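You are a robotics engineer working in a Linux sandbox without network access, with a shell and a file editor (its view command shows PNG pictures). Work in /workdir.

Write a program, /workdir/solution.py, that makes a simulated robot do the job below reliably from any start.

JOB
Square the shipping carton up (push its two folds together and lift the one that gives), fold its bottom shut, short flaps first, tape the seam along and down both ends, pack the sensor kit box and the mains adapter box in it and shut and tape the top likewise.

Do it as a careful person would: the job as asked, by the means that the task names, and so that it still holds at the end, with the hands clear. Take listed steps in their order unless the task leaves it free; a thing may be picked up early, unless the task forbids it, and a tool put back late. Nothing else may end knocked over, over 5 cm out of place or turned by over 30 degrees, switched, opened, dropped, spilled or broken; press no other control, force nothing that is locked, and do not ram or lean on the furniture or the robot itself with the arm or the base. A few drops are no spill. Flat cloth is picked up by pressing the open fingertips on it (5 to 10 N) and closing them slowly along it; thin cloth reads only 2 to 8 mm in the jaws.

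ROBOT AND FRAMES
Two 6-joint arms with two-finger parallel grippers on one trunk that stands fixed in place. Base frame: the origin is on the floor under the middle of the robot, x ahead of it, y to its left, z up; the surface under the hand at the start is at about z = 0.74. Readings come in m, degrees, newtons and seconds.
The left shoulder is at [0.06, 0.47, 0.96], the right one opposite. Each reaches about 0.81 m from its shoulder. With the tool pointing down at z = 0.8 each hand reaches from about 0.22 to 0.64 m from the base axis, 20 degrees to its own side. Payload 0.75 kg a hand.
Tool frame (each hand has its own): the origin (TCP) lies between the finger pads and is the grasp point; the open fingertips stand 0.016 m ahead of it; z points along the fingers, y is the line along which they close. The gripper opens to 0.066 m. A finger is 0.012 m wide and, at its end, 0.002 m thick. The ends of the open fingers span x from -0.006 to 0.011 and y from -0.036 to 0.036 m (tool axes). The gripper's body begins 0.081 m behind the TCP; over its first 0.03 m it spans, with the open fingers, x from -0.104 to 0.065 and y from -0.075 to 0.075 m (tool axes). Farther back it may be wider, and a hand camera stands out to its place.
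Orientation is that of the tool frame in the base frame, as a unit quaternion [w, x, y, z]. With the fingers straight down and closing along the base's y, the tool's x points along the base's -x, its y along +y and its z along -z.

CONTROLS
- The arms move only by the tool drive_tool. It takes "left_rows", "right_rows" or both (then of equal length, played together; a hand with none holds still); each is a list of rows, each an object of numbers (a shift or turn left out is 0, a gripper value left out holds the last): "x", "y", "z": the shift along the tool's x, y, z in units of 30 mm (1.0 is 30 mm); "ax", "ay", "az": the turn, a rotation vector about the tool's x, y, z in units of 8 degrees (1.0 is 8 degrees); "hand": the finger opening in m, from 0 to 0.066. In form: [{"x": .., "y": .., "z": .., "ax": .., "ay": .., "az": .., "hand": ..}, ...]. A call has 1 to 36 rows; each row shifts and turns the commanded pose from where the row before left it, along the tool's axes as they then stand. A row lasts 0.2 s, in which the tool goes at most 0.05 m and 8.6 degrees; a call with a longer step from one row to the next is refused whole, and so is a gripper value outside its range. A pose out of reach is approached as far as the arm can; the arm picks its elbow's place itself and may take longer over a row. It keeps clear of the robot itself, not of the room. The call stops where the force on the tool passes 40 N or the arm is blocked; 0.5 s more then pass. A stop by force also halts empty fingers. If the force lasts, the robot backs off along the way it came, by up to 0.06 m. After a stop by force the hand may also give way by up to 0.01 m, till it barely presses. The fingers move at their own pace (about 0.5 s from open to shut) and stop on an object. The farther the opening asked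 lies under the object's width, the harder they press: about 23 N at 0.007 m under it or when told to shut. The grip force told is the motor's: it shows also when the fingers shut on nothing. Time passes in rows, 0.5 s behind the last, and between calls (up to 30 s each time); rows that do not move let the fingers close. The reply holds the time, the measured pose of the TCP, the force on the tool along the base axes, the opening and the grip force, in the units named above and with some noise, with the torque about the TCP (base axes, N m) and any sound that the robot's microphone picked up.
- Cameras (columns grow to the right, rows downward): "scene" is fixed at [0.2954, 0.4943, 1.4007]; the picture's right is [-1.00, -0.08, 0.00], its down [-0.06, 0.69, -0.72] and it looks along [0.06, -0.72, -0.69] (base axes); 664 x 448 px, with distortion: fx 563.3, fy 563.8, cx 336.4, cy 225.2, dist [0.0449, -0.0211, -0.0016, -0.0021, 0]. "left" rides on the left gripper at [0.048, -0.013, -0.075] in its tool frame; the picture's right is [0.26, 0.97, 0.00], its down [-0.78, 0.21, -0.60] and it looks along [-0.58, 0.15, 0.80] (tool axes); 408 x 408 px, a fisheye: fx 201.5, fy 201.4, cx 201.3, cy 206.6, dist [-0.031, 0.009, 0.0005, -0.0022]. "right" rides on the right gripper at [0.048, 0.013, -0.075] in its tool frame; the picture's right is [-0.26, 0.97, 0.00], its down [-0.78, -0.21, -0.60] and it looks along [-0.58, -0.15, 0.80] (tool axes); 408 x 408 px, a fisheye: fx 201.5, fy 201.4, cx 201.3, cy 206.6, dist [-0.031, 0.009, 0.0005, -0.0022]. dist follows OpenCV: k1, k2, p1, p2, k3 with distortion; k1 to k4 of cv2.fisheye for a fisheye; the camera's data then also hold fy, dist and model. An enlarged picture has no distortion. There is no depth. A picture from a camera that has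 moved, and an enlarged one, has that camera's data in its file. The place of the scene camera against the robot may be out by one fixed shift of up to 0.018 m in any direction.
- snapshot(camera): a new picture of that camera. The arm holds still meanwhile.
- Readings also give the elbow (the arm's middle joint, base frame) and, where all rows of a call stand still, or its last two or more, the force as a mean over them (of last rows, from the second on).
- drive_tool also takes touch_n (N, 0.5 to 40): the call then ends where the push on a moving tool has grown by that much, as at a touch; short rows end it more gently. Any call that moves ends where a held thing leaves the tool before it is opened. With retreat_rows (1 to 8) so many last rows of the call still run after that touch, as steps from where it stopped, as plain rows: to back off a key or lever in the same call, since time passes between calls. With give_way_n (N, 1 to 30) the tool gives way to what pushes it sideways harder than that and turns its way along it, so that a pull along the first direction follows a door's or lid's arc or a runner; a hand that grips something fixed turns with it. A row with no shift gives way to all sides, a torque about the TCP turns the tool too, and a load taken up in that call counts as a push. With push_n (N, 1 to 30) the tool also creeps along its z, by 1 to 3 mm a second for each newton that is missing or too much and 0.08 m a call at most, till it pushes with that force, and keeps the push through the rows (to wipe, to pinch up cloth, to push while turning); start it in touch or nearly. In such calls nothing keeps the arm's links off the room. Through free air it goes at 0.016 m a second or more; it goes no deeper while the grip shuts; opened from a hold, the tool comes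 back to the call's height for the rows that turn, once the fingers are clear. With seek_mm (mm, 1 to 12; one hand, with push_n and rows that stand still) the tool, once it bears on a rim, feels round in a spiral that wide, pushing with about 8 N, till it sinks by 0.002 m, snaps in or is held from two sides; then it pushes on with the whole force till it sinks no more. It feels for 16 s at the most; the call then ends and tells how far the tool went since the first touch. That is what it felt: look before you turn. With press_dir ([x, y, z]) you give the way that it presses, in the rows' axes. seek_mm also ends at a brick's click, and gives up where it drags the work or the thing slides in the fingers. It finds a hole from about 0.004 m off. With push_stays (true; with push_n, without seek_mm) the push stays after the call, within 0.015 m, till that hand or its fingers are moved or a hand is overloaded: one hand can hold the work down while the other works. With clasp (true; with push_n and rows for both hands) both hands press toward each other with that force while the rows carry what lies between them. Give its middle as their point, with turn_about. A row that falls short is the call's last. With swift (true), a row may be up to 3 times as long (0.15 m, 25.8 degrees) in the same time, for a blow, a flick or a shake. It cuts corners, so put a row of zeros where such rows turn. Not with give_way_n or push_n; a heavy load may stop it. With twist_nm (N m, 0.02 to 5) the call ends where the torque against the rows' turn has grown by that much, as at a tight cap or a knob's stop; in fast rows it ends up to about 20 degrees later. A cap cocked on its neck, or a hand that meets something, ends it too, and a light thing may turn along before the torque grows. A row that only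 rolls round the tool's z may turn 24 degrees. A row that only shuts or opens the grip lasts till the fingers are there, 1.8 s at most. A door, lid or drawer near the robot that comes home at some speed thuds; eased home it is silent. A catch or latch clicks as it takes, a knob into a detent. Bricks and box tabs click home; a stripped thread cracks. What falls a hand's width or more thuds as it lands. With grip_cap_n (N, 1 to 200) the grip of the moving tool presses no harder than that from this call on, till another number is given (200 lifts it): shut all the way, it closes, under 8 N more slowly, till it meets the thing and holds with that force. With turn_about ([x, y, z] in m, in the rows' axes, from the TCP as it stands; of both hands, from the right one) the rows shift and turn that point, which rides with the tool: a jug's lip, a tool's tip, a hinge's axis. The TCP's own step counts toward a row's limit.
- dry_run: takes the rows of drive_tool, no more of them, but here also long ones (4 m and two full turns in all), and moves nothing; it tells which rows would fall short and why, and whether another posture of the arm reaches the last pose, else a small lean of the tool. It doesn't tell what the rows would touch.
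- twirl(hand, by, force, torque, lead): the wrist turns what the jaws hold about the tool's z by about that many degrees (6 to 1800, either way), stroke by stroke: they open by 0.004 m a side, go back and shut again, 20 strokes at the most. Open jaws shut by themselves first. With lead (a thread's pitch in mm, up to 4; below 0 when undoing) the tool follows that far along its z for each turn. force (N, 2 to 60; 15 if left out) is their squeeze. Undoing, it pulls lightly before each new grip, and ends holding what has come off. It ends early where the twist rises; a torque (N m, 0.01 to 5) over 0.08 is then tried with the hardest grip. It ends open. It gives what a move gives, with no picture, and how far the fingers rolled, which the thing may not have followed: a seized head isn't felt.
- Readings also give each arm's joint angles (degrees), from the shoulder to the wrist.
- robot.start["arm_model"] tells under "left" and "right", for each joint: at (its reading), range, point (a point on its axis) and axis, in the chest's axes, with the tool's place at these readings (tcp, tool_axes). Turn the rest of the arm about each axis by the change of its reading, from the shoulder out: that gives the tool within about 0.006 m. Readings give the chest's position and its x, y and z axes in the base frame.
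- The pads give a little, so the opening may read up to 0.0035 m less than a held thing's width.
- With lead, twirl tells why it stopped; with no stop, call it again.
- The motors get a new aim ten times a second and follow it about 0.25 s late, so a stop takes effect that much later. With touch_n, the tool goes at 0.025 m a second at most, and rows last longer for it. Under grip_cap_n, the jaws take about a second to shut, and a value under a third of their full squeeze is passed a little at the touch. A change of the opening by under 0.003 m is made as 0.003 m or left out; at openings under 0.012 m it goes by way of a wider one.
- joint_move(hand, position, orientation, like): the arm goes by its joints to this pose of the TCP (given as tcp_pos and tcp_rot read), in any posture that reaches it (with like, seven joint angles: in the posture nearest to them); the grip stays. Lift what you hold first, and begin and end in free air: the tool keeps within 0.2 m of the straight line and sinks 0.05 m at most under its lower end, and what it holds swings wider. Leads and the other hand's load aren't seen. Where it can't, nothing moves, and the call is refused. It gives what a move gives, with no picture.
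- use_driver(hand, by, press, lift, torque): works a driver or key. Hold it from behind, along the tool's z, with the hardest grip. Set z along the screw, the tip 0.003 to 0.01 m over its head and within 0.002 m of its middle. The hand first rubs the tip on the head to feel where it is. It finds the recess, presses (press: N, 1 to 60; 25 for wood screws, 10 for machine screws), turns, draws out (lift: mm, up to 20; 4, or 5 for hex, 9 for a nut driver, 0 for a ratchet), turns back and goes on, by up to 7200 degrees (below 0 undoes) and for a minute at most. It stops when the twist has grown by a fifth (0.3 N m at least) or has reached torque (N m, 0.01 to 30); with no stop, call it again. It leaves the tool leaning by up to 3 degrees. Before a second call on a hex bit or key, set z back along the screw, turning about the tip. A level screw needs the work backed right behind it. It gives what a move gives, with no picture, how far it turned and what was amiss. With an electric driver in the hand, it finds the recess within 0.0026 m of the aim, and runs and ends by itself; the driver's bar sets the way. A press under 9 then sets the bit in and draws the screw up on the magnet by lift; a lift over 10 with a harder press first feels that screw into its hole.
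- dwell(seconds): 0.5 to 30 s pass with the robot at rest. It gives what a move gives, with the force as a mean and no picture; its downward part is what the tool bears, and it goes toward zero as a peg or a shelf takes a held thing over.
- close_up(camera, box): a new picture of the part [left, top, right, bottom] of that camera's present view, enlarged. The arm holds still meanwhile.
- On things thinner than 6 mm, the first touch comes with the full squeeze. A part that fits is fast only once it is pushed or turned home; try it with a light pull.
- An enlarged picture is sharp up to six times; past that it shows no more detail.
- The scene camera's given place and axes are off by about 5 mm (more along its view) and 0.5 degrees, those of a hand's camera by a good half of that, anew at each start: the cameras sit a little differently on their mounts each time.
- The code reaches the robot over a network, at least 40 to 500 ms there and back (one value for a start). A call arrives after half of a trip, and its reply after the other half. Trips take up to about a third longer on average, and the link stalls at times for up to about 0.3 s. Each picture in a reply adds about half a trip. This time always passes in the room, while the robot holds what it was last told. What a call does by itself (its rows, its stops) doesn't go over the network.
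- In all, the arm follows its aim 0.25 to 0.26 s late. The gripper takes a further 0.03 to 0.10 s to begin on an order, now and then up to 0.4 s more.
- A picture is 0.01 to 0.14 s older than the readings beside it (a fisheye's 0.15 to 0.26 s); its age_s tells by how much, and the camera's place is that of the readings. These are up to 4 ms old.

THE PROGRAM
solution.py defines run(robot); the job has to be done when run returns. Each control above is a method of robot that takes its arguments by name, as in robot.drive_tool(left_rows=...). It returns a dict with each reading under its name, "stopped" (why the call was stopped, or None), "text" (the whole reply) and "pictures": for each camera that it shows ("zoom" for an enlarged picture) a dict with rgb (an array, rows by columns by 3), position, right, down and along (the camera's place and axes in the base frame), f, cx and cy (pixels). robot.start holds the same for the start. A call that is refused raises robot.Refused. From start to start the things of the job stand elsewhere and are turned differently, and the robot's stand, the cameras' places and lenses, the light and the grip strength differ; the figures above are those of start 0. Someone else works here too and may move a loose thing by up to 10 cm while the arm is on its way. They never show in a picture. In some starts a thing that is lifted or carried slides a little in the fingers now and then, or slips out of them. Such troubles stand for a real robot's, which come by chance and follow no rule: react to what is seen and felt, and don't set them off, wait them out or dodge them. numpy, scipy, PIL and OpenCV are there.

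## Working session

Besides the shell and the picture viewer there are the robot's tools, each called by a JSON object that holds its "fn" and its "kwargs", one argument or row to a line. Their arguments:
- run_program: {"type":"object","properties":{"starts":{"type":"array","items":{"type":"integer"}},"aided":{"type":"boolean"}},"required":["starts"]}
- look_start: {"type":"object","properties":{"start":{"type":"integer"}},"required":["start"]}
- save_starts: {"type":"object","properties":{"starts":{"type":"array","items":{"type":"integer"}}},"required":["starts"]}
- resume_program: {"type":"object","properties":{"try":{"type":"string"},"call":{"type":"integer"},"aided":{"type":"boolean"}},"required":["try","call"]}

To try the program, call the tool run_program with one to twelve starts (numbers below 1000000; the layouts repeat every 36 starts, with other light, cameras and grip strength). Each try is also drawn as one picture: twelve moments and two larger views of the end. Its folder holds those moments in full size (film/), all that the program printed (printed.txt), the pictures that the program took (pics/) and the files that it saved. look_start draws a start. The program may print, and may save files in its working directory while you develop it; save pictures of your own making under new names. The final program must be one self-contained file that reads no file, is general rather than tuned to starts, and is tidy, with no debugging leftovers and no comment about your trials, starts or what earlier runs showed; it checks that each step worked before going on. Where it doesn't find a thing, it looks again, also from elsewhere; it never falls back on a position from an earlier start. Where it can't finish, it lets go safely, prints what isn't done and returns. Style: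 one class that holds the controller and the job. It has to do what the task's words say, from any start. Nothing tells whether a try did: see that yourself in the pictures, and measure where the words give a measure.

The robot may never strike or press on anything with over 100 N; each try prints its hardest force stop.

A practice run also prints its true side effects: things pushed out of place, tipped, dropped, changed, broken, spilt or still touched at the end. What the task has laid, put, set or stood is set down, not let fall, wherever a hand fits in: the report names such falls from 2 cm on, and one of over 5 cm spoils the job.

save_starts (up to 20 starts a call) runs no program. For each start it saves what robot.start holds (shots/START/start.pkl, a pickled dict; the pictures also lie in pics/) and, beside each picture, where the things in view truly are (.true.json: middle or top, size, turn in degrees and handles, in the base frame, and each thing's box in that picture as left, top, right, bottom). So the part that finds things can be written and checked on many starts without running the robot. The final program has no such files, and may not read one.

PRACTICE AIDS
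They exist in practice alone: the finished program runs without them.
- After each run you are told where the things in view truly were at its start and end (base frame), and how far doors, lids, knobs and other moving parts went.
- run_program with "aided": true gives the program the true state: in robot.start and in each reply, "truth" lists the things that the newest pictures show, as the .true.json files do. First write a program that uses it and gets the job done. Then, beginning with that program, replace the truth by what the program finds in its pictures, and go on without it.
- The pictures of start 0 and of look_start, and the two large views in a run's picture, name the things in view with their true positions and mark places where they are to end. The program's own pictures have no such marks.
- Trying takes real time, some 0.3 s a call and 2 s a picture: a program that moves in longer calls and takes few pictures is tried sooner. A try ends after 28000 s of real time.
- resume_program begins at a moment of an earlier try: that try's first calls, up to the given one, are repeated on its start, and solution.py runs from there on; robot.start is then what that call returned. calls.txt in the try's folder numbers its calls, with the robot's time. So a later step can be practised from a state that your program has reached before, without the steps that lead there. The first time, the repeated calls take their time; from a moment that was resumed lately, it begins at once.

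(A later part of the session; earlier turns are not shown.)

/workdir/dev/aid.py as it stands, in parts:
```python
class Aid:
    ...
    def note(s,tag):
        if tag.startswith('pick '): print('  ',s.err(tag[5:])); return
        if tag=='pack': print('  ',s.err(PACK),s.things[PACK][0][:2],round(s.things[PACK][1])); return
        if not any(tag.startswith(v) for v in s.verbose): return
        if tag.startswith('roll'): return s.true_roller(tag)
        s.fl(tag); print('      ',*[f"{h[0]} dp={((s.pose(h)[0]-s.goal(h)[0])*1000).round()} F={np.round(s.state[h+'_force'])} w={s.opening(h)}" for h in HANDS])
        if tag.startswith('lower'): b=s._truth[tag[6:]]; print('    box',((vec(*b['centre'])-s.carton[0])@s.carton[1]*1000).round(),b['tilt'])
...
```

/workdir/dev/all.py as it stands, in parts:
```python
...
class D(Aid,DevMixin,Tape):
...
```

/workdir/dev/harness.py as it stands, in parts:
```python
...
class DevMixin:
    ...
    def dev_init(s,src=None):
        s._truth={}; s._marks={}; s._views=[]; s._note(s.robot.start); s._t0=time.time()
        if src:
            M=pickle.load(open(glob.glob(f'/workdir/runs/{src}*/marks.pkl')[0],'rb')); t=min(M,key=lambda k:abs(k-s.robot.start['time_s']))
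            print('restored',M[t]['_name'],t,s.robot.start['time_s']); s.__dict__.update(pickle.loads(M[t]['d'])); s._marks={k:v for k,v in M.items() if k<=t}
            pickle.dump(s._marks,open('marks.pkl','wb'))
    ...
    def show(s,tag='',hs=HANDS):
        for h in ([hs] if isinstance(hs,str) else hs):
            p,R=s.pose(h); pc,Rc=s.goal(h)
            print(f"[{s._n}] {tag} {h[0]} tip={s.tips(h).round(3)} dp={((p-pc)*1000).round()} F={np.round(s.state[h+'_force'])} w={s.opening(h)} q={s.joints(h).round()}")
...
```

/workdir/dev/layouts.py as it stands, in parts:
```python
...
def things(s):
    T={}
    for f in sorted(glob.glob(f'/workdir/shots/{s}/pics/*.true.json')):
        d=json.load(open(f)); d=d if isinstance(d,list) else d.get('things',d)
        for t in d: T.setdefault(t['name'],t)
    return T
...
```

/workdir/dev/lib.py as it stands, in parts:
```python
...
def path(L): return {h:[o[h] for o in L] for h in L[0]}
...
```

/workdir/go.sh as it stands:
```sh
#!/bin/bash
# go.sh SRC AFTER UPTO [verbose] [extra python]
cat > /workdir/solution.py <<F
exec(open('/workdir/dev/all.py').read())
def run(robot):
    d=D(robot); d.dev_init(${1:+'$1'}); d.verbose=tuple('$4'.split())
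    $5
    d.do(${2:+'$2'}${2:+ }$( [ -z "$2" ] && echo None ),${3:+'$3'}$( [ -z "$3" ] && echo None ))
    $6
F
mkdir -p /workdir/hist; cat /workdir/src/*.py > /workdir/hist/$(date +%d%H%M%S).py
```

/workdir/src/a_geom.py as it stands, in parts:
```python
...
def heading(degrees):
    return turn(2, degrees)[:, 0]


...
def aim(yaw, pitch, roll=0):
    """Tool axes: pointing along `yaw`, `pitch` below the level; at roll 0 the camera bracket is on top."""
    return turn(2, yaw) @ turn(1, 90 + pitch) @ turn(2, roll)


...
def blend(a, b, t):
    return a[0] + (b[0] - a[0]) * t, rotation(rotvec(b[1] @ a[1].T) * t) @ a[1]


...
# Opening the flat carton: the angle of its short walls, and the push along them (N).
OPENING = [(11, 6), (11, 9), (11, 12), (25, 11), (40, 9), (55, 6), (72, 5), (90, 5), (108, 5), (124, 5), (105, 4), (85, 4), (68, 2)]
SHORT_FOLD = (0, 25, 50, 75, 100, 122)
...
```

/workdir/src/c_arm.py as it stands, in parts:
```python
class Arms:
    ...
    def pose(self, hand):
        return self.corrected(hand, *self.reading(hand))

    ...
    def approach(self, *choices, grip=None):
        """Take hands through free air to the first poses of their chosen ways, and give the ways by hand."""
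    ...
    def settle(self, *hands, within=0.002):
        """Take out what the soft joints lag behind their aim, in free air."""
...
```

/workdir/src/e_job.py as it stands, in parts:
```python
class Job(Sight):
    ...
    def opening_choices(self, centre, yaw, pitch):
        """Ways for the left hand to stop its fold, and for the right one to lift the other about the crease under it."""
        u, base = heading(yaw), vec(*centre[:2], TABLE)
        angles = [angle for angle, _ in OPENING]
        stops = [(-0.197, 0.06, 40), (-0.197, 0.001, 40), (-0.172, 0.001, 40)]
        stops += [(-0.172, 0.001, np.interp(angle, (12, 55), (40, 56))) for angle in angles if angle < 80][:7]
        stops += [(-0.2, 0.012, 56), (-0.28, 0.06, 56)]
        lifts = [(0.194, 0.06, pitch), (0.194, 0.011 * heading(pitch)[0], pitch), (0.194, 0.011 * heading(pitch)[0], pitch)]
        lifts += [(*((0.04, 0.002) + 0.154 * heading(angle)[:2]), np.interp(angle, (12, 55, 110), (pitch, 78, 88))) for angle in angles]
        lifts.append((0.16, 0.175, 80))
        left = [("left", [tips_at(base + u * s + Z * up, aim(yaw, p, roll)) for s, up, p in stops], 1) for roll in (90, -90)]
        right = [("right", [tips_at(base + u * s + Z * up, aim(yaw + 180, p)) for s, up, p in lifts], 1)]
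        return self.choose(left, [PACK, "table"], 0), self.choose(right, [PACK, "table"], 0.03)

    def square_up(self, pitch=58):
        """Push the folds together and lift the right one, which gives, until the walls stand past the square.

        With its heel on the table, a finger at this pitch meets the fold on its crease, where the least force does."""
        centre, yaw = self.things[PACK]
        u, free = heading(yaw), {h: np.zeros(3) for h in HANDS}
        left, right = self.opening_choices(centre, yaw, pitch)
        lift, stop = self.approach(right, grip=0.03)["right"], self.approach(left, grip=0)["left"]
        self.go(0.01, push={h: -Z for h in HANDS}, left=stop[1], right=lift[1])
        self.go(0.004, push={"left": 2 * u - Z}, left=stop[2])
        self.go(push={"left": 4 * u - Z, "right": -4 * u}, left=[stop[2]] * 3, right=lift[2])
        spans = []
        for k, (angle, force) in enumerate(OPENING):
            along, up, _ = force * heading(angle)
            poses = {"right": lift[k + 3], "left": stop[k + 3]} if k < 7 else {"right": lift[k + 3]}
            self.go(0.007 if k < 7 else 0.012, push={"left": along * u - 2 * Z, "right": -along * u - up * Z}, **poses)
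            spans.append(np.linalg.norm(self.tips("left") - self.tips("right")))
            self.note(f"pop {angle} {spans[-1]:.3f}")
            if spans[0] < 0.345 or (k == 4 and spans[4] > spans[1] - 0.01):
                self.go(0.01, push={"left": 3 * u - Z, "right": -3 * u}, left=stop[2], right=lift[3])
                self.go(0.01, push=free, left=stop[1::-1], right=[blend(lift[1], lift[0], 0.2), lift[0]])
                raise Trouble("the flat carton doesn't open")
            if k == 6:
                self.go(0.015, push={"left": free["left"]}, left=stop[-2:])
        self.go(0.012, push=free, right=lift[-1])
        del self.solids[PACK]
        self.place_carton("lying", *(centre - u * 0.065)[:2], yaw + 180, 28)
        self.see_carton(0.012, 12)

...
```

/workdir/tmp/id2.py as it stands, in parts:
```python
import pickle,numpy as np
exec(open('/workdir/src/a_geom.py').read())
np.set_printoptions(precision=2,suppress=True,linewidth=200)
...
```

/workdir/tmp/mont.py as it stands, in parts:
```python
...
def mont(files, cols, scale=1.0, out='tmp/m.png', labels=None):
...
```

{"fn": "resume_program", "kwargs": {
  "try": "060_start9",
  "call": 102,
  "aided": true
}}

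```text
start 9: the program ran to its end; ended at 253 s after 23 calls; force stops 1, the hardest at 40 N; side effects: pk node is still touched; pk adapter is still touched; picture: runs/067_start9/film.png
truly, at the start (base frame, m): sensor kit box middle [0.631, 0.087, 0.76], turned 86.0 degrees; shipping carton inside top [0.406, -0.058, 0.818], turned -90.0 degrees; mains adapter box middle [0.5, 0.184, 0.76], turned 149.0 degrees; shipping carton back bottom flap middle [0.36, -0.208, 0.751], turned to 0.0 degrees (shut 90.0, open 0.0); shipping carton left bottom flap middle [0.366, -0.028, 0.748], turned to 0.0 degrees (shut 90.0, open 0.0); shipping carton front bottom flap middle [0.361, -0.058, 0.742], turned to 0.0 degrees (shut 90.0, open 0.0); blue patch lead middle [0.363, 0.322, 0.743]; shipping carton right bottom flap middle [0.364, -0.238, 0.744], turned to -0.0 degrees (shut 90.0, open 0.0); shipping carton back wall middle [0.449, -0.209, 0.751], turned to 178.0 degrees (shut 90.0, open 0.0); shipping carton left wall middle [0.45, -0.029, 0.748], turned to 2.0 degrees (shut 90.0, open 0.0); blue patch plug middle [0.472, 0.298, 0.746], turned -90.0 degrees; shipping carton right wall middle [0.449, -0.239, 0.744], turned to 2.0 degrees (shut 90.0, open 0.0); blue patch plug middle [0.472, 0.346, 0.746], turned -90.0 degrees; shipping carton left top flap middle [0.535, -0.029, 0.748], turned to 0.0 degrees (shut 90.0, open 0.0); shipping carton back top flap middle [0.538, -0.209, 0.751], turned to 0.0 degrees (shut 90.0, open 0.0); shipping carton front top flap middle [0.539, -0.059, 0.742], turned to 0.0 degrees (shut 90.0, open 0.0)
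truly, at the end (base frame, m): shipping carton middle [0.4, 0.03, 0.742], turned -92.0 degrees; sensor kit box middle [0.093, -0.02, 0.853], turned -1.0 degrees; shipping carton inside top [0.355, 0.031, 0.818], turned -92.0 degrees; mains adapter box middle [0.102, 0.08, 0.853], turned -1.0 degrees; shipping carton right wall middle [0.394, -0.15, 0.744], turned to 2.0 degrees (shut 90.0, open 0.0); shipping carton left wall middle [0.401, 0.06, 0.748], turned to 2.0 degrees (shut 90.0, open 0.0); shipping carton back wall middle [0.395, -0.12, 0.751], turned to 178.0 degrees (shut 90.0, open 0.0); shipping carton right top flap middle [0.479, -0.153, 0.744], turned to 0.1 degrees (shut 90.0, open 0.0); shipping carton left top flap middle [0.486, 0.058, 0.748], turned to 0.0 degrees (shut 90.0, open 0.0); shipping carton right bottom flap middle [0.309, -0.147, 0.744], turned to 0.1 degrees (shut 90.0, open 0.0); shipping carton left bottom flap middle [0.316, 0.063, 0.748], turned to 0.0 degrees (shut 90.0, open 0.0); shipping carton back top flap middle [0.484, -0.123, 0.751], turned to 0.0 degrees (shut 90.0, open 0.0); shipping carton back bottom flap middle [0.306, -0.117, 0.751], turned to 0.0 degrees (shut 90.0, open 0.0); blue patch plug middle [0.472, 0.298, 0.746], turned -90.0 degrees; shipping carton front top flap middle [0.489, 0.027, 0.742], turned to 0.0 degrees (shut 90.0, open 0.0); shipping carton front bottom flap middle [0.311, 0.033, 0.742], turned to 0.0 degrees (shut 90.0, open 0.0)
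truly, parts that move: shipping carton back bottom flap turns from 90 (shut) to 0 (open) degrees: 0 at the start, 0 to 0 on the way, 0 at the end; shipping carton left bottom flap turns from 90 (shut) to 0 (open) degrees: 0 at the start, 0 to 0 on the way, 0 at the end; shipping carton front bottom flap turns from 90 (shut) to 0 (open) degrees: 0 at the start, 0 to 0.1 on the way, 0 at the end; shipping carton right bottom flap turns from 90 (shut) to 0 (open) degrees: -0 at the start, -0 to 0.1 on the way, 0.1 at the end; shipping carton back wall turns from 90 (shut) to 0 (open) degrees: 178 at the start, 178 to 178 on the way, 178 at the end; shipping carton left wall turns from 90 (shut) to 0 (open) degrees: 2 at the start, 2 to 2 on the way, 2 at the end; shipping carton right wall turns from 90 (shut) to 0 (open) degrees: 2 at the start, 2 to 2 on the way, 2 at the end; shipping carton left top flap turns from 90 (shut) to 0 (open) degrees: 0 at the start, 0 to 0 on the way, 0 at the end
restored lined 198.0 198.5
   recheck flat carton [  0.394   -0.0936 -89.9198] 0.65
   flat c err [-1.  1.] 0.1 [ 0.394  -0.0936] -90
   recheck flat carton [  0.3965  -0.032  -91.2592] 0.67
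   flat c err [-2.  2.] 0.3 [ 0.3965 -0.032 ] -91
== MARK lined call 117 t=231.7 real=35
  !![125] stopped in row 7 (left hand): the force on the tool passed its limit at 40 N (the readings are from after the stop); the commanded pose is now the measured one
  File "/workdir/src/e_job.py", line 152, in square_up
    self.go(0.004, push={"left": 2 * u - Z}, left=stop[2])
    ~~~~~~~^^^^^^^^^^^^^^^^^^^^^^^^^^^^^^^^^^^^^^^^^^^^^^^
  File "/workdir/src/c_arm.py", line 251, in go
    self.play(paths, grip, push)
    ~~~~~~~~~^^^^^^^^^^^^^^^^^^^
  File "/workdir/src/c_arm.py", line 237, in play
    raise Trouble(f"the arm stopped: {reply['stopped']}")
<run_path>.Trouble: the arm stopped: stopped in row 7 (left hand): the force on the tool passed its limit at 40 N (the readings are from after the stop); the commanded pose is now the measured one
```

```bash
cd /workdir; cat > solution.py <<'E'
exec(open('/workdir/dev/all.py').read())
def run(robot):
    d=D(robot); d.dev_init('067')
    centre,yaw=d.things[PACK]; u=heading(yaw)
    left,right=d.opening_choices(centre,yaw,58)
    lift, stop = d.approach(right, grip=0.03)["right"], d.approach(left, grip=0)["left"]
    d.go(0.01, push={h: -Z for h in HANDS}, left=stop[1], right=lift[1]); d.show('down')
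    for k in range(1,9):
        try: d.go(0.004, push={"left": 2 * u*k/8 - Z}, left=blend(stop[1],stop[2],k/8))
        except Trouble: d.show('STOP'); break
        d.show(k,'left')
    d.show('end','right')
E
```

```text
(no output)
```

{"fn": "resume_program", "kwargs": {
  "try": "067_start9",
  "call": 117,
  "aided": true
}}

```text
start 9: the program ran to its end; ended at 262 s after 16 calls; force stops 0; side effects: pk carton is still touched; pk carton right is still touched; pk node is still touched; pk adapter is still touched; picture: runs/068_start9/film.png
truly, at the start (base frame, m): sensor kit box middle [0.631, 0.087, 0.76], turned 86.0 degrees; shipping carton inside top [0.406, -0.058, 0.818], turned -90.0 degrees; mains adapter box middle [0.5, 0.184, 0.76], turned 149.0 degrees; shipping carton back bottom flap middle [0.36, -0.208, 0.751], turned to 0.0 degrees (shut 90.0, open 0.0); shipping carton left bottom flap middle [0.366, -0.028, 0.748], turned to 0.0 degrees (shut 90.0, open 0.0); shipping carton front bottom flap middle [0.361, -0.058, 0.742], turned to 0.0 degrees (shut 90.0, open 0.0); blue patch lead middle [0.363, 0.322, 0.743]; shipping carton right bottom flap middle [0.364, -0.238, 0.744], turned to -0.0 degrees (shut 90.0, open 0.0); shipping carton back wall middle [0.449, -0.209, 0.751], turned to 178.0 degrees (shut 90.0, open 0.0); shipping carton left wall middle [0.45, -0.029, 0.748], turned to 2.0 degrees (shut 90.0, open 0.0); blue patch plug middle [0.472, 0.298, 0.746], turned -90.0 degrees; shipping carton right wall middle [0.449, -0.239, 0.744], turned to 2.0 degrees (shut 90.0, open 0.0); blue patch plug middle [0.472, 0.346, 0.746], turned -90.0 degrees; shipping carton left top flap middle [0.535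, -0.029, 0.748], turned to 0.0 degrees (shut 90.0, open 0.0); shipping carton back top flap middle [0.538, -0.209, 0.751], turned to 0.0 degrees (shut 90.0, open 0.0); shipping carton front top flap middle [0.539, -0.059, 0.742], turned to 0.0 degrees (shut 90.0, open 0.0)
truly, at the end (base frame, m): shipping carton middle [0.4, 0.029, 0.742], turned -92.0 degrees; sensor kit box middle [0.093, -0.02, 0.853], turned -1.0 degrees; shipping carton inside top [0.355, 0.031, 0.818], turned -92.0 degrees; mains adapter box middle [0.102, 0.08, 0.853], turned -1.0 degrees; shipping carton right wall middle [0.394, -0.151, 0.744], turned to 2.0 degrees (shut 90.0, open 0.0); shipping carton left wall middle [0.401, 0.059, 0.748], turned to 2.0 degrees (shut 90.0, open 0.0); shipping carton back wall middle [0.395, -0.121, 0.751], turned to 178.0 degrees (shut 90.0, open 0.0); shipping carton right top flap middle [0.479, -0.154, 0.744], turned to 0.1 degrees (shut 90.0, open 0.0); shipping carton left bottom flap middle [0.316, 0.062, 0.748], turned to 0.0 degrees (shut 90.0, open 0.0); shipping carton left top flap middle [0.486, 0.056, 0.748], turned to 0.0 degrees (shut 90.0, open 0.0); shipping carton right bottom flap middle [0.309, -0.148, 0.744], turned to 0.1 degrees (shut 90.0, open 0.0); shipping carton back top flap middle [0.484, -0.124, 0.751], turned to 0.0 degrees (shut 90.0, open 0.0); shipping carton front bottom flap middle [0.311, 0.032, 0.742], turned to 0.0 degrees (shut 90.0, open 0.0); shipping carton front top flap middle [0.489, 0.026, 0.742], turned to 0.0 degrees (shut 90.0, open 0.0); shipping carton back bottom flap middle [0.306, -0.118, 0.751], turned to 0.0 degrees (shut 90.0, open 0.0); blue patch plug middle [0.472, 0.298, 0.746], turned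 -90.0 degrees
truly, parts that move: shipping carton back bottom flap turns from 90 (shut) to 0 (open) degrees: 0 at the start, 0 to 0 on the way, 0 at the end; shipping carton left bottom flap turns from 90 (shut) to 0 (open) degrees: 0 at the start, 0 to 0 on the way, 0 at the end; shipping carton front bottom flap turns from 90 (shut) to 0 (open) degrees: 0 at the start, 0 to 0.1 on the way, 0 at the end; shipping carton right bottom flap turns from 90 (shut) to 0 (open) degrees: -0 at the start, -0 to 0.1 on the way, 0.1 at the end; shipping carton back wall turns from 90 (shut) to 0 (open) degrees: 178 at the start, 178 to 178 on the way, 178 at the end; shipping carton left wall turns from 90 (shut) to 0 (open) degrees: 2 at the start, 2 to 2 on the way, 2 at the end; shipping carton right wall turns from 90 (shut) to 0 (open) degrees: 2 at the start, 2 to 2 on the way, 2 at the end; shipping carton left top flap turns from 90 (shut) to 0 (open) degrees: 0 at the start, 0 to 0 on the way, 0 at the end
restored lined 231.7 232.2
[125] down l tip=[0.403 0.166 0.742] dp=[2. 1. 1.] F=[-4.  2.  6.] w=0.0 q=[ 22.  40. 114.  87.  45. 125.]
[125] down r tip=[ 0.394 -0.227  0.747] dp=[ 2. -1.  1.] F=[-5. -3.  8.] w=0.0296 q=[  21.   30.  119.   62.   33. -121.]
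[126] 1 l tip=[0.404 0.165 0.742] dp=[3. 3. 1.] F=[-6.  5.  6.] w=0.0 q=[ 22.  40. 113.  87.  45. 125.]
[127] 2 l tip=[0.405 0.163 0.742] dp=[4. 5. 1.] F=[-6.  7.  6.] w=0.0 q=[ 22.  40. 113.  87.  45. 125.]
[128] 3 l tip=[0.406 0.162 0.742] dp=[5. 7. 1.] F=[-3.  5.  3.] w=0.0 q=[ 22.  41. 113.  88.  45. 126.]
[129] 4 l tip=[0.406 0.158 0.742] dp=[6. 6. 1.] F=[-4.  8.  7.] w=0.0 q=[ 23.  41. 113.  88.  44. 126.]
[130] 5 l tip=[0.405 0.151 0.742] dp=[4. 1. 1.] F=[-3.  4.  3.] w=0.0 q=[ 24.  41. 112.  89.  44. 126.]
[131] 6 l tip=[0.403 0.148 0.742] dp=[3. 2. 1.] F=[-3.  6.  6.] w=0.0 q=[ 24.  41. 112.  89.  44. 126.]
[132] 7 l tip=[0.399 0.139 0.742] dp=[-1. -4.  1.] F=[-3.  3.  2.] w=0.0 q=[ 26.  41. 111.  89.  44. 126.]
[133] 8 l tip=[0.399 0.138 0.742] dp=[-1. -2.  1.] F=[-3.  5.  3.] w=0.0 q=[ 26.  41. 111.  89.  44. 127.]
[133] end r tip=[ 0.397 -0.227  0.747] dp=[ 5. -1.  1.] F=[-3. -3.  6.] w=0.03 q=[  21.   30.  119.   62.   33. -122.]
```

```bash
cd /workdir; python3 - <<'E'
s=open('src/e_job.py').read()
a=s.index("        lift, stop = self.approach(right, grip=0.03)"); b=s.index("        spans = []")
s=s[:a]+'''        ways = {**self.approach(right, grip=0.03), **self.approach(left, grip=0)}
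        self.go(0.008, push={h: -4 * Z for h in HANDS}, **{h: (way[1][0] - Z * 0.002, way[1][1]) for h, way in ways.items()})
        rise = {h: self.pose(h)[0][2] - way[1][0][2] + 0.0012 for h, way in ways.items()}
        stop, lift = ([(p + Z * rise[h], R) for p, R in ways[h]] for h in HANDS)
        self.go(push=free, left=stop[1], right=lift[1])
        self.settle(*HANDS, within=0.001)
        self.note(f"pop rise {rise}")
        self.go(0.003, left=stop[2])
        self.go(push={"left": 4 * u, "right": -4 * u}, left=[stop[2]] * 6, right=lift[2])
'''+s[b:]
open('src/e_job.py','w').write(s)
E
./go.sh 067 lined stood "pop clasp"
```

```text
(no output)
```

{"fn": "resume_program", "kwargs": {
  "try": "067_start9",
  "call": 117,
  "aided": true
}}

```text
start 9: the program ran to its end; ended at 380 s after 80 calls; force stops 0; side effects: pk node is still touched; pk adapter is still touched; picture: runs/069_start9/film.png
truly, at the start (base frame, m): sensor kit box middle [0.631, 0.087, 0.76], turned 86.0 degrees; shipping carton inside top [0.406, -0.058, 0.818], turned -90.0 degrees; mains adapter box middle [0.5, 0.184, 0.76], turned 149.0 degrees; shipping carton back bottom flap middle [0.36, -0.208, 0.751], turned to 0.0 degrees (shut 90.0, open 0.0); shipping carton left bottom flap middle [0.366, -0.028, 0.748], turned to 0.0 degrees (shut 90.0, open 0.0); shipping carton front bottom flap middle [0.361, -0.058, 0.742], turned to 0.0 degrees (shut 90.0, open 0.0); blue patch lead middle [0.363, 0.322, 0.743]; shipping carton right bottom flap middle [0.364, -0.238, 0.744], turned to -0.0 degrees (shut 90.0, open 0.0); shipping carton back wall middle [0.449, -0.209, 0.751], turned to 178.0 degrees (shut 90.0, open 0.0); shipping carton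 left wall middle [0.45, -0.029, 0.748], turned to 2.0 degrees (shut 90.0, open 0.0); blue patch plug middle [0.472, 0.298, 0.746], turned -90.0 degrees; shipping carton right wall middle [0.449, -0.239, 0.744], turned to 2.0 degrees (shut 90.0, open 0.0); blue patch plug middle [0.472, 0.346, 0.746], turned -90.0 degrees; shipping carton left top flap middle [0.535, -0.029, 0.748], turned to 0.0 degrees (shut 90.0, open 0.0); shipping carton back top flap middle [0.538, -0.209, 0.751], turned to 0.0 degrees (shut 90.0, open 0.0); shipping carton front top flap middle [0.539, -0.059, 0.742], turned to 0.0 degrees (shut 90.0, open 0.0)
truly, at the end (base frame, m): shipping carton middle [0.404, 0.211, 0.742], turned -89.0 degrees; sensor kit box middle [0.093, -0.02, 0.853], turned -1.0 degrees; shipping carton inside top [0.36, 0.21, 0.818], turned -89.0 degrees; mains adapter box middle [0.102, 0.08, 0.853], turned -1.0 degrees; shipping carton back bottom flap middle [0.318, 0.071, 0.804], turned to 0.0 degrees (shut 90.0, open 0.0); shipping carton back wall middle [0.407, 0.073, 0.804], turned to 156.9 degrees (shut 90.0, open 0.0); shipping carton left bottom flap middle [0.319, 0.246, 0.775], turned to 0.0 degrees (shut 90.0, open 0.0); shipping carton right bottom flap middle [0.322, 0.035, 0.771], turned to 0.1 degrees (shut 90.0, open 0.0); shipping carton left wall middle [0.404, 0.248, 0.775], turned to 23.1 degrees (shut 90.0, open 0.0); shipping carton front bottom flap middle [0.315, 0.209, 0.742], turned to 0.3 degrees (shut 90.0, open 0.0); shipping carton right wall middle [0.407, 0.036, 0.771], turned to 23.1 degrees (shut 90.0, open 0.0); shipping carton back top flap middle [0.495, 0.075, 0.804], turned to 0.0 degrees (shut 90.0, open 0.0); shipping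 carton left top flap middle [0.489, 0.249, 0.775], turned to 0.0 degrees (shut 90.0, open 0.0); shipping carton right top flap middle [0.492, 0.038, 0.771], turned to 0.1 degrees (shut 90.0, open 0.0); blue patch lead middle [0.364, 0.336, 0.743]; shipping carton front top flap middle [0.493, 0.212, 0.742], turned to 0.5 degrees (shut 90.0, open 0.0)
truly, parts that move: shipping carton back bottom flap turns from 90 (shut) to 0 (open) degrees: 0 at the start, 0 to 0 on the way, 0 at the end; shipping carton left bottom flap turns from 90 (shut) to 0 (open) degrees: 0 at the start, 0 to 0 on the way, 0 at the end; shipping carton front bottom flap turns from 90 (shut) to 0 (open) degrees: 0 at the start, 0 to 0.3 on the way, 0.3 at the end; shipping carton right bottom flap turns from 90 (shut) to 0 (open) degrees: -0 at the start, -0 to 0.1 on the way, 0.1 at the end; shipping carton back wall turns from 90 (shut) to 0 (open) degrees: 178 at the start, 108.4 to 178 on the way, 156.9 at the end; shipping carton left wall turns from 90 (shut) to 0 (open) degrees: 2 at the start, 2 to 71.6 on the way, 23.1 at the end; shipping carton right wall turns from 90 (shut) to 0 (open) degrees: 2 at the start, 2 to 71.6 on the way, 23.1 at the end; shipping carton left top flap turns from 90 (shut) to 0 (open) degrees: 0 at the start, 0 to 0 on the way, 0 at the end
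1.] F=[ -1. -10.   2.] w=0.03
[145] pop 55 0.327 wall 55 l0 r0 f0 b0 c=[ 0.398 -0.012  0.806] yaw=88 tilt=0       l dp=[-2. -1. -1.] F=[-1.  6.  0.] w=0.0 r dp=[-2. -2. -2.] F=[-4. -9.  4.] w=0.03
[147] pop 72 0.302 wall 72 l0 r0 f0 b0 c=[0.398 0.005 0.815] yaw=89 tilt=0       l dp=[-2. -0. -1.] F=[-3.  4.  0.] w=0.0 r dp=[ 1. -6. -3.] F=[-3. -8.  4.] w=0.03
[150] pop 90 0.336 wall 23 l0 r0 f0 b0 c=[0.402 0.005 0.772] yaw=90 tilt=0       l dp=[-1. -0. -0.] F=[ 4. -1. -3.] w=0.0 r dp=[ -4.  -4. -10.] F=[-5. -6. -1.] w=0.03
[152] pop 108 0.292 wall 23 l0 r0 f0 b0 c=[0.402 0.005 0.772] yaw=90 tilt=0       l dp=[-1. -0.  0.] F=[ 2. -1. -3.] w=0.0 r dp=[  2.  -9. -12.] F=[-6. -8. -1.] w=0.03
[154] pop 124 0.254 wall 23 l0 r0 f0 b0 c=[0.402 0.005 0.772] yaw=90 tilt=0       l dp=[-1. -0.  0.] F=[ 3. -2. -2.] w=0.0 r dp=[  7. -14. -12.] F=[ -7. -10.  -1.] w=0.03
[156] pop 105 0.296 wall 23 l0 r0 f0 b0 c=[0.402 0.005 0.772] yaw=90 tilt=0       l dp=[-1. -0.  0.] F=[ 3. -1. -2.] w=0.0 r dp=[  0.  -5. -14.] F=[ 8.  9. -0.] w=0.03
[158] pop 85 0.345 wall 23 l0 r0 f0 b0 c=[0.402 0.005 0.772] yaw=90 tilt=0       l dp=[-1. -0.  1.] F=[ 2. -2. -2.] w=0.0 r dp=[ -4.  -1. -11.] F=[ 5.  6. -0.] w=0.03
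[160] pop 68 0.385 wall 23 l0 r0 f0 b0 c=[0.402 0.005 0.772] yaw=90 tilt=0       l dp=[-1.  0.  1.] F=[ 3. -0. -2.] w=0.0 r dp=[-4.  2. -5.] F=[ 5.  6. -2.] w=0.03
[168] carton lying true [0.402 0.005] [90. 64.  0.  0.  0.  0.] guess- [ -5.  28.  -1. -36.   0.  -0.  -0.   0.] fit- [-11.  21.  -1. -29.   1.   0.   9.   6.] 0.31
    USING TRUTH
== MARK popped call 168 t=318.5 real=97
[175] clasp 2 wall 26 l0 r0 f0 b0 c=[0.41  0.115 0.776] yaw=92 tilt=0       l dp=[-4. -5.  1.] F=[-6. 18. 13.] w=0.0496 r dp=[ 26. -21.   5.] F=[ -3. -26.  10.] w=0.0488
[177] clasp 3 wall 25 l0 r0 f0 b0 c=[0.406 0.143 0.776] yaw=91 tilt=0       l dp=[-17. -22.  -1.] F=[ 4. -1. -4.] w=0.0496 r dp=[-25.  21.  -3.] F=[ 4.  4. -5.] w=0.05
[186] clasp 11 wall 25 l0 r0 f0 b0 c=[0.406 0.143 0.776] yaw=91 tilt=0       l dp=[-21. -22.   1.] F=[-3.  3.  2.] w=0.0496 r dp=[-20.  21.   0.] F=[2. 2. 1.] w=0.05
[188] clasp 12 wall 23 l0 r0 f0 b0 c=[0.406 0.142 0.773] yaw=91 tilt=0       l dp=[-21. -21.   2.] F=[-3.  1.  3.] w=0.0496 r dp=[-20.  20.   0.] F=[-4. -1.  4.] w=0.05
[197] carton inverted true [0.406 0.142] [91. 64.  0.  0.  0.  0.] guess- [ -15. -142.   -1.  -64.    0.    0.    0.    0.] fit- [ -17. -143.   -1.  -63.    1.    1.    2.   -1.] 0.19
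    USING TRUTH
== MARK stood call 197 t=378.8 real=154
```

```bash
cd /workdir; head -c 1500 runs/069_start9/printed.txt; python3 - <<'E'
s=open('src/e_job.py').read()
a=s.index("        angles = [angle for angle, _ in OPENING]"); b=s.index("        lifts = [(0.194, 0.06")
s=s[:a]+'''        stops = [(-0.197, 0.06), (-0.197, 0.001), (-0.172, 0.001), (-0.22, 0.008), (-0.27, 0.04)]
'''+s[b:]
s=s.replace("(pitch, 78, 88))) for angle in angles]","(pitch, 78, 88))) for angle, _ in OPENING]")
s=s.replace("lifts.append((0.16, 0.175, 80))","lifts.append((0.035, 0.195, 86))")
s=s.replace("aim(yaw, p, roll)) for s, up, p in stops], 1)","aim(yaw, 40, roll)) for s, up in stops], 1)")
a=s.index('            poses = {"right": lift[k + 3]'); b=s.index("            spans.append(")
s=s[:a]+'''            poses = {"left": stop[2]} if k < 8 else {}
            self.go(0.008, push={"left": max(along, 1) * u - Z, "right": -along * u - up * Z}, right=lift[k + 3], **poses)
'''+s[b:]
s=s.replace("            if k == 6:\n","            if k == 7:\n")
s=s.replace("        self.go(0.012, push=free, right=lift[-1])","        self.go(0.02, push=free, right=lift[-1])")
open('src/e_job.py','w').write(s)
s=open('src/a_geom.py').read()
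s=s.replace("(55, 6), (72, 5), (90, 5), (108, 5), (124, 5), (105, 4), (85, 4), (68, 2)]","(55, 7), (72, 6), (92, 6), (108, 6), (124, 5), (108, 5), (92, 4)]")
open('src/a_geom.py','w').write(s)
E
./go.sh 067 lined stood "pop clasp"
```

```text
restored lined 231.7 232.2
[131] pop rise {'right': np.float64(0.0023337638844061134), 'left': np.float64(0.002069042553319432)} wall 2 l0 r0 f0 b0 c=[ 0.398 -0.035  0.746] yaw=88 tilt=0       l dp=[2. 0. 1.] F=[1. 0. 0.] w=0.0 r dp=[-0.  1.  1.] F=[ 2.  1. -2.] w=0.03
[135] pop 11 0.364 wall 2 l0 r0 f0 b0 c=[ 0.398 -0.039  0.748] yaw=89 tilt=4       l dp=[ 1. -0. -1.] F=[-0. 11.  4.] w=0.0 r dp=[-1. -0. -2.] F=[ 3. -8. -4.] w=0.03
[137] pop 11 0.363 wall 11 l0 r0 f0 b0 c=[ 0.398 -0.039  0.752] yaw=89 tilt=0       l dp=[-1. -1. -1.] F=[-3. 16.  5.] w=0.0 r dp=[-2.  1. -1.] F=[  3. -13.  -2.] w=0.03
[139] pop 11 0.362 wall 11 l0 r0 f0 b0 c=[ 0.398 -0.039  0.752] yaw=89 tilt=0       l dp=[-0. -1. -1.] F=[ 1. 20.  4.] w=0.0 r dp=[-3.  1. -1.] F=[  4. -17.  -1.] w=0.0298
[141] pop 25 0.356 wall 25 l0 r0 f0 b0 c=[ 0.398 -0.036  0.76 ] yaw=89 tilt=0       l dp=[-2. -1. -1.] F=[-0. 16.  1.] w=0.0 r dp=[-4.  1. -2.] F=[ -2. -14.   2.] w=0.0298
[143] pop 40 0.343 wall 41 l0 r0 f0 b0 c=[ 0.398 -0.03   0.769] yaw=89 tilt=0       l dp=[-2. -1. -1.] F=[-1. 12. -0.] w=0.0 r dp=[-3.  1. -1.] F=[ -1. -10.   2.] w=0.03
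[145] pop 55 0.327 wall 55 l0 r0 f0 b0 c=[ 0.398 -0.012  0.806] yaw=88 tilt=0       l dp=[-2. -1. -1.] F=[-1.  6.  0.] w=0.0 r dp=[-2. -2. -2.] F=[-4. -9.  4.] w=0.03
[147] pop 72 0.302 wall 72 l0 r0 f0 b0 c=[0.398 0.005 0.815] yaw=89 tilt=0       l dp=[-2. -0. -1.] F=[-3.  4.  0.] w=0.0 r dp=[ 1. -6. -3.] F=[-3. -8.  4.] w=0.03
[150] pop 90 0.336 wall 23 l0 r0 f0 b0 c=[0.402 0
```

{"fn": "resume_program", "kwargs": {
  "try": "067_start9",
  "call": 117,
  "aided": true
}}

```text
start 9: the program ran to its end; ended at 379 s after 80 calls; force stops 0; side effects: pk node is still touched; pk adapter is still touched; picture: runs/070_start9/film.png
truly, at the start (base frame, m): sensor kit box middle [0.631, 0.087, 0.76], turned 86.0 degrees; shipping carton inside top [0.406, -0.058, 0.818], turned -90.0 degrees; mains adapter box middle [0.5, 0.184, 0.76], turned 149.0 degrees; shipping carton back bottom flap middle [0.36, -0.208, 0.751], turned to 0.0 degrees (shut 90.0, open 0.0); shipping carton left bottom flap middle [0.366, -0.028, 0.748], turned to 0.0 degrees (shut 90.0, open 0.0); shipping carton front bottom flap middle [0.361, -0.058, 0.742], turned to 0.0 degrees (shut 90.0, open 0.0); blue patch lead middle [0.363, 0.322, 0.743]; shipping carton right bottom flap middle [0.364, -0.238, 0.744], turned to -0.0 degrees (shut 90.0, open 0.0); shipping carton back wall middle [0.449, -0.209, 0.751], turned to 178.0 degrees (shut 90.0, open 0.0); shipping carton left wall middle [0.45, -0.029, 0.748], turned to 2.0 degrees (shut 90.0, open 0.0); blue patch plug middle [0.472, 0.298, 0.746], turned -90.0 degrees; shipping carton right wall middle [0.449, -0.239, 0.744], turned to 2.0 degrees (shut 90.0, open 0.0); blue patch plug middle [0.472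, 0.346, 0.746], turned -90.0 degrees; shipping carton left top flap middle [0.535, -0.029, 0.748], turned to 0.0 degrees (shut 90.0, open 0.0); shipping carton back top flap middle [0.538, -0.209, 0.751], turned to 0.0 degrees (shut 90.0, open 0.0); shipping carton front top flap middle [0.539, -0.059, 0.742], turned to 0.0 degrees (shut 90.0, open 0.0)
truly, at the end (base frame, m): shipping carton middle [0.312, 0.004, 0.866], turned -90.0 degrees; sensor kit box middle [0.093, -0.02, 0.853], turned -1.0 degrees; shipping carton inside top [0.389, 0.004, 0.911], turned -90.0 degrees; mains adapter box middle [0.102, 0.08, 0.853], turned -1.0 degrees; shipping carton right bottom flap middle [0.388, -0.107, 0.951], turned to 0.1 degrees (shut 90.0, open 0.0); shipping carton left bottom flap middle [0.389, 0.106, 0.951], turned to 0.0 degrees (shut 90.0, open 0.0); shipping carton front bottom flap middle [0.312, 0.004, 0.955], turned to 0.0 degrees (shut 90.0, open 0.0); shipping carton right wall middle [0.389, -0.107, 0.866], turned to 86.6 degrees (shut 90.0, open 0.0); shipping carton left wall middle [0.389, 0.106, 0.866], turned to 86.6 degrees (shut 90.0, open 0.0); shipping carton back bottom flap middle [0.465, -0.005, 0.955], turned to 0.0 degrees (shut 90.0, open 0.0); shipping carton back wall middle [0.465, -0.005, 0.866], turned to 93.4 degrees (shut 90.0, open 0.0); shipping carton right top flap middle [0.388, -0.107, 0.782], turned to 0.1 degrees (shut 90.0, open 0.0); shipping carton left top flap middle [0.389, 0.106, 0.782], turned to 0.0 degrees (shut 90.0, open 0.0); shipping carton front top flap middle [0.312, 0.004, 0.778], turned to -0.2 degrees (shut 90.0, open 0.0); shipping carton back top flap middle [0.465, -0.005, 0.778], turned to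 0.6 degrees (shut 90.0, open 0.0); blue patch lead middle [0.363, 0.322, 0.743]
truly, parts that move: shipping carton back bottom flap turns from 90 (shut) to 0 (open) degrees: 0 at the start, 0 to 0 on the way, 0 at the end; shipping carton left bottom flap turns from 90 (shut) to 0 (open) degrees: 0 at the start, 0 to 0 on the way, 0 at the end; shipping carton front bottom flap turns from 90 (shut) to 0 (open) degrees: 0 at the start, 0 to 0.1 on the way, 0 at the end; shipping carton right bottom flap turns from 90 (shut) to 0 (open) degrees: -0 at the start, -0 to 0.1 on the way, 0.1 at the end; shipping carton back wall turns from 90 (shut) to 0 (open) degrees: 178 at the start, 54.2 to 178 on the way, 93.4 at the end; shipping carton left wall turns from 90 (shut) to 0 (open) degrees: 2 at the start, 2 to 125.8 on the way, 86.6 at the end; shipping carton right wall turns from 90 (shut) to 0 (open) degrees: 2 at the start, 2 to 125.8 on the way, 86.6 at the end; shipping carton left top flap turns from 90 (shut) to 0 (open) degrees: 0 at the start, 0 to 0 on the way, 0 at the end
0.399 -0.037  0.76 ] yaw=88 tilt=0       l dp=[ 2. -2.  1.] F=[ 0. 17.  4.] w=0.0 r dp=[-3. -1. -2.] F=[ -2. -17.   2.] w=0.0298
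[140] pop 40 0.342 wall 41 l0 r0 f0 b0 c=[ 0.4   -0.031  0.77 ] yaw=88 tilt=0       l dp=[ 2. -2.  1.] F=[-2. 14.  3.] w=0.0 r dp=[-2.  0.  0.] F=[ -0. -10.   3.] w=0.03
[142] pop 55 0.325 wall 56 l0 r0 f0 b0 c=[ 0.4   -0.013  0.806] yaw=88 tilt=0       l dp=[ 2. -2.  0.] F=[0. 6. 1.] w=0.0 r dp=[-1. -2. -2.] F=[-2. -9.  4.] w=0.03
[144] pop 72 0.299 wall 72 l0 r0 f0 b0 c=[0.401 0.006 0.815] yaw=88 tilt=0       l dp=[ 2. -2. -1.] F=[-2.  5.  2.] w=0.0 r dp=[ 0. -4. -3.] F=[-4. -8.  4.] w=0.03
[146] pop 92 0.260 wall 93 l0 r0 f0 b0 c=[0.402 0.033 0.82 ] yaw=88 tilt=1       l dp=[ 2. -2. -1.] F=[-2.  4.  3.] w=0.0 r dp=[ 2. -5. -2.] F=[-4. -5.  6.] w=0.03
[149] pop 108 0.286 wall 109 l0 r0 f0 b0 c=[0.402 0.054 0.814] yaw=88 tilt=0       l dp=[ 1. -1.  1.] F=[ 3. -1. -5.] w=0.0 r dp=[ 2. -4. -2.] F=[-4. -6.  6.] w=0.03
[151] pop 124 0.243 wall 126 l0 r0 f0 b0 c=[0.403 0.072 0.804] yaw=88 tilt=0       l dp=[ 1. -1.  1.] F=[ 4. -1. -4.] w=0.0 r dp=[ 2. -4. -2.] F=[-5. -6.  5.] w=0.03
[153] pop 108 0.283 wall 117 l0 r0 f0 b0 c=[0.4   0.046 0.811] yaw=88 tilt=0       l dp=[ 1. -1.  1.] F=[ 2. -1. -3.] w=0.0 r dp=[-1. -3. -9.] F=[6. 8. 4.] w=0.03
[155] pop 92 0.324 wall 101 l0 r0 f0 b0 c=[0.398 0.027 0.817] yaw=88 tilt=0       l dp=[ 1. -1.  1.] F=[ 2. -0. -4.] w=0.0 r dp=[-2. -1. -4.] F=[6. 6. 3.] w=0.0302
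[167] carton lying true [ 0.397 -0.011] [88. 18.  0.  0.  0.  0.] guess- [ 1. 43.  1. 10.  0. -0. -0.  0.] fit- [-6.  3.  0. -0. -2.  3. -2. -1.] 0.68
== MARK popped call 167 t=317.2 real=92
[175] clasp 2 wall 90 l0 r0 f0 b0 c=[0.405 0.01  0.819] yaw=88 tilt=0       l dp=[-3. -3.  1.] F=[-4. 17.  6.] w=0.0494 r dp=[ 1. -4.  3.] F=[ -6. -20.   8.] w=0.0496
[177] clasp 3 wall 90 l0 r0 f0 b0 c=[0.404 0.011 0.853] yaw=88 tilt=1       l dp=[-2. -2. -4.] F=[ 3. 10. -5.] w=0.0496 r dp=[ 2. -3. -2.] F=[  3. -12.  -6.] w=0.05
[186] clasp 11 wall 92 l0 r0 f0 b0 c=[0.392 0.001 0.884] yaw=88 tilt=90       l dp=[ 2.  3. -2.] F=[-3. 14.  2.] w=0.0496 r dp=[-4.  2. -2.] F=[ -4. -13.   3.] w=0.05
[188] clasp 12 wall 92 l0 r0 f0 b0 c=[0.396 0.    0.866] yaw=88 tilt=90       l dp=[ 6.  2. 11.] F=[-3. 19. 12.] w=0.0496 r dp=[0. 1. 8.] F=[ -3. -15.  10.] w=0.0498
[197] carton inverted true [ 0.389 -0.001] [90.  3.  0.  0.  0.  0.] guess- [ 1.  1.  0. -3. -2.  3. -2. -1.] fit- [-5.  3.  0.  0.  2. -1.  0. -4.] 0.68
== MARK stood call 197 t=378.0 real=156
```

```bash
cd /workdir; sed -i 's/\*(centre - u \* 0.065)\[:2\], yaw + 180, 28)/*(centre - u * 0.03)[:2], yaw + 180, 20)/' src/e_job.py; python3 -c "
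import glob,sys; sys.path.insert(0,'tmp'); from mont import mont
f=sorted(glob.glob('runs/070_start9/fit*.png')); print(f); mont(f,2,0.8)"
```

```text
['runs/070_start9/fit167_0.png', 'runs/070_start9/fit167_1.png', 'runs/070_start9/fit197_0.png', 'runs/070_start9/fit197_1.png']
```

View /workdir/tmp/m.png

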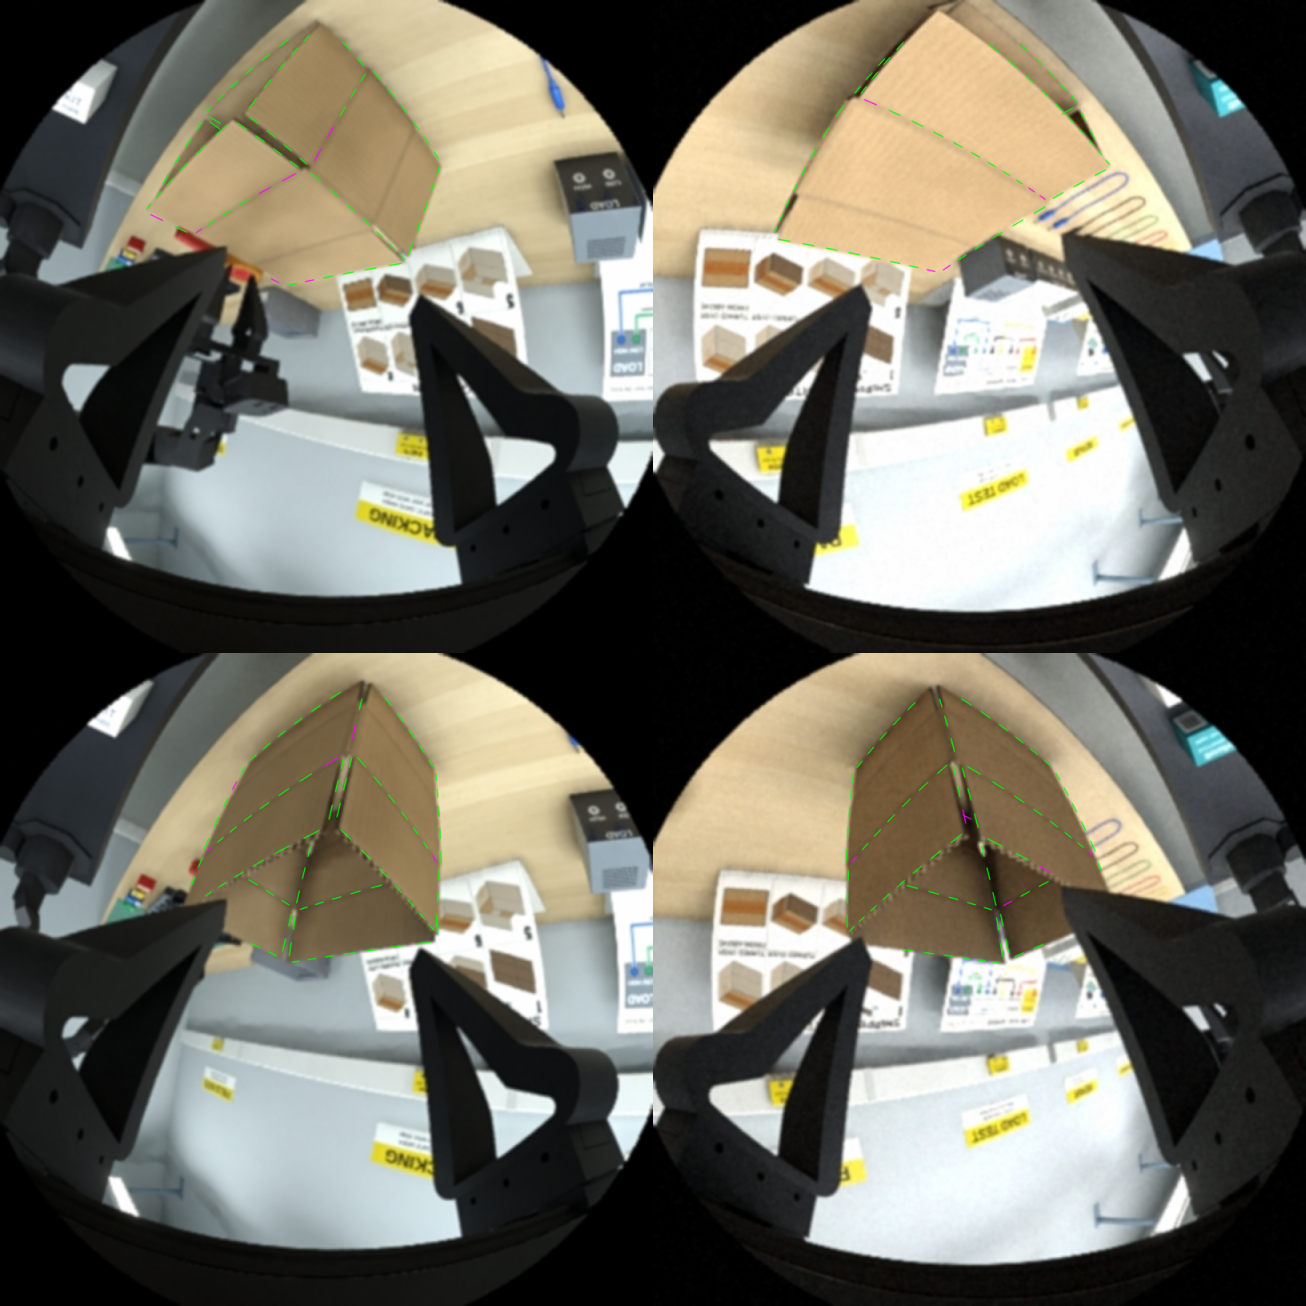

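```bash
cd /workdir; ./go.sh 070 stood gun1 "short pinched long"
```

```text
(no output)
```

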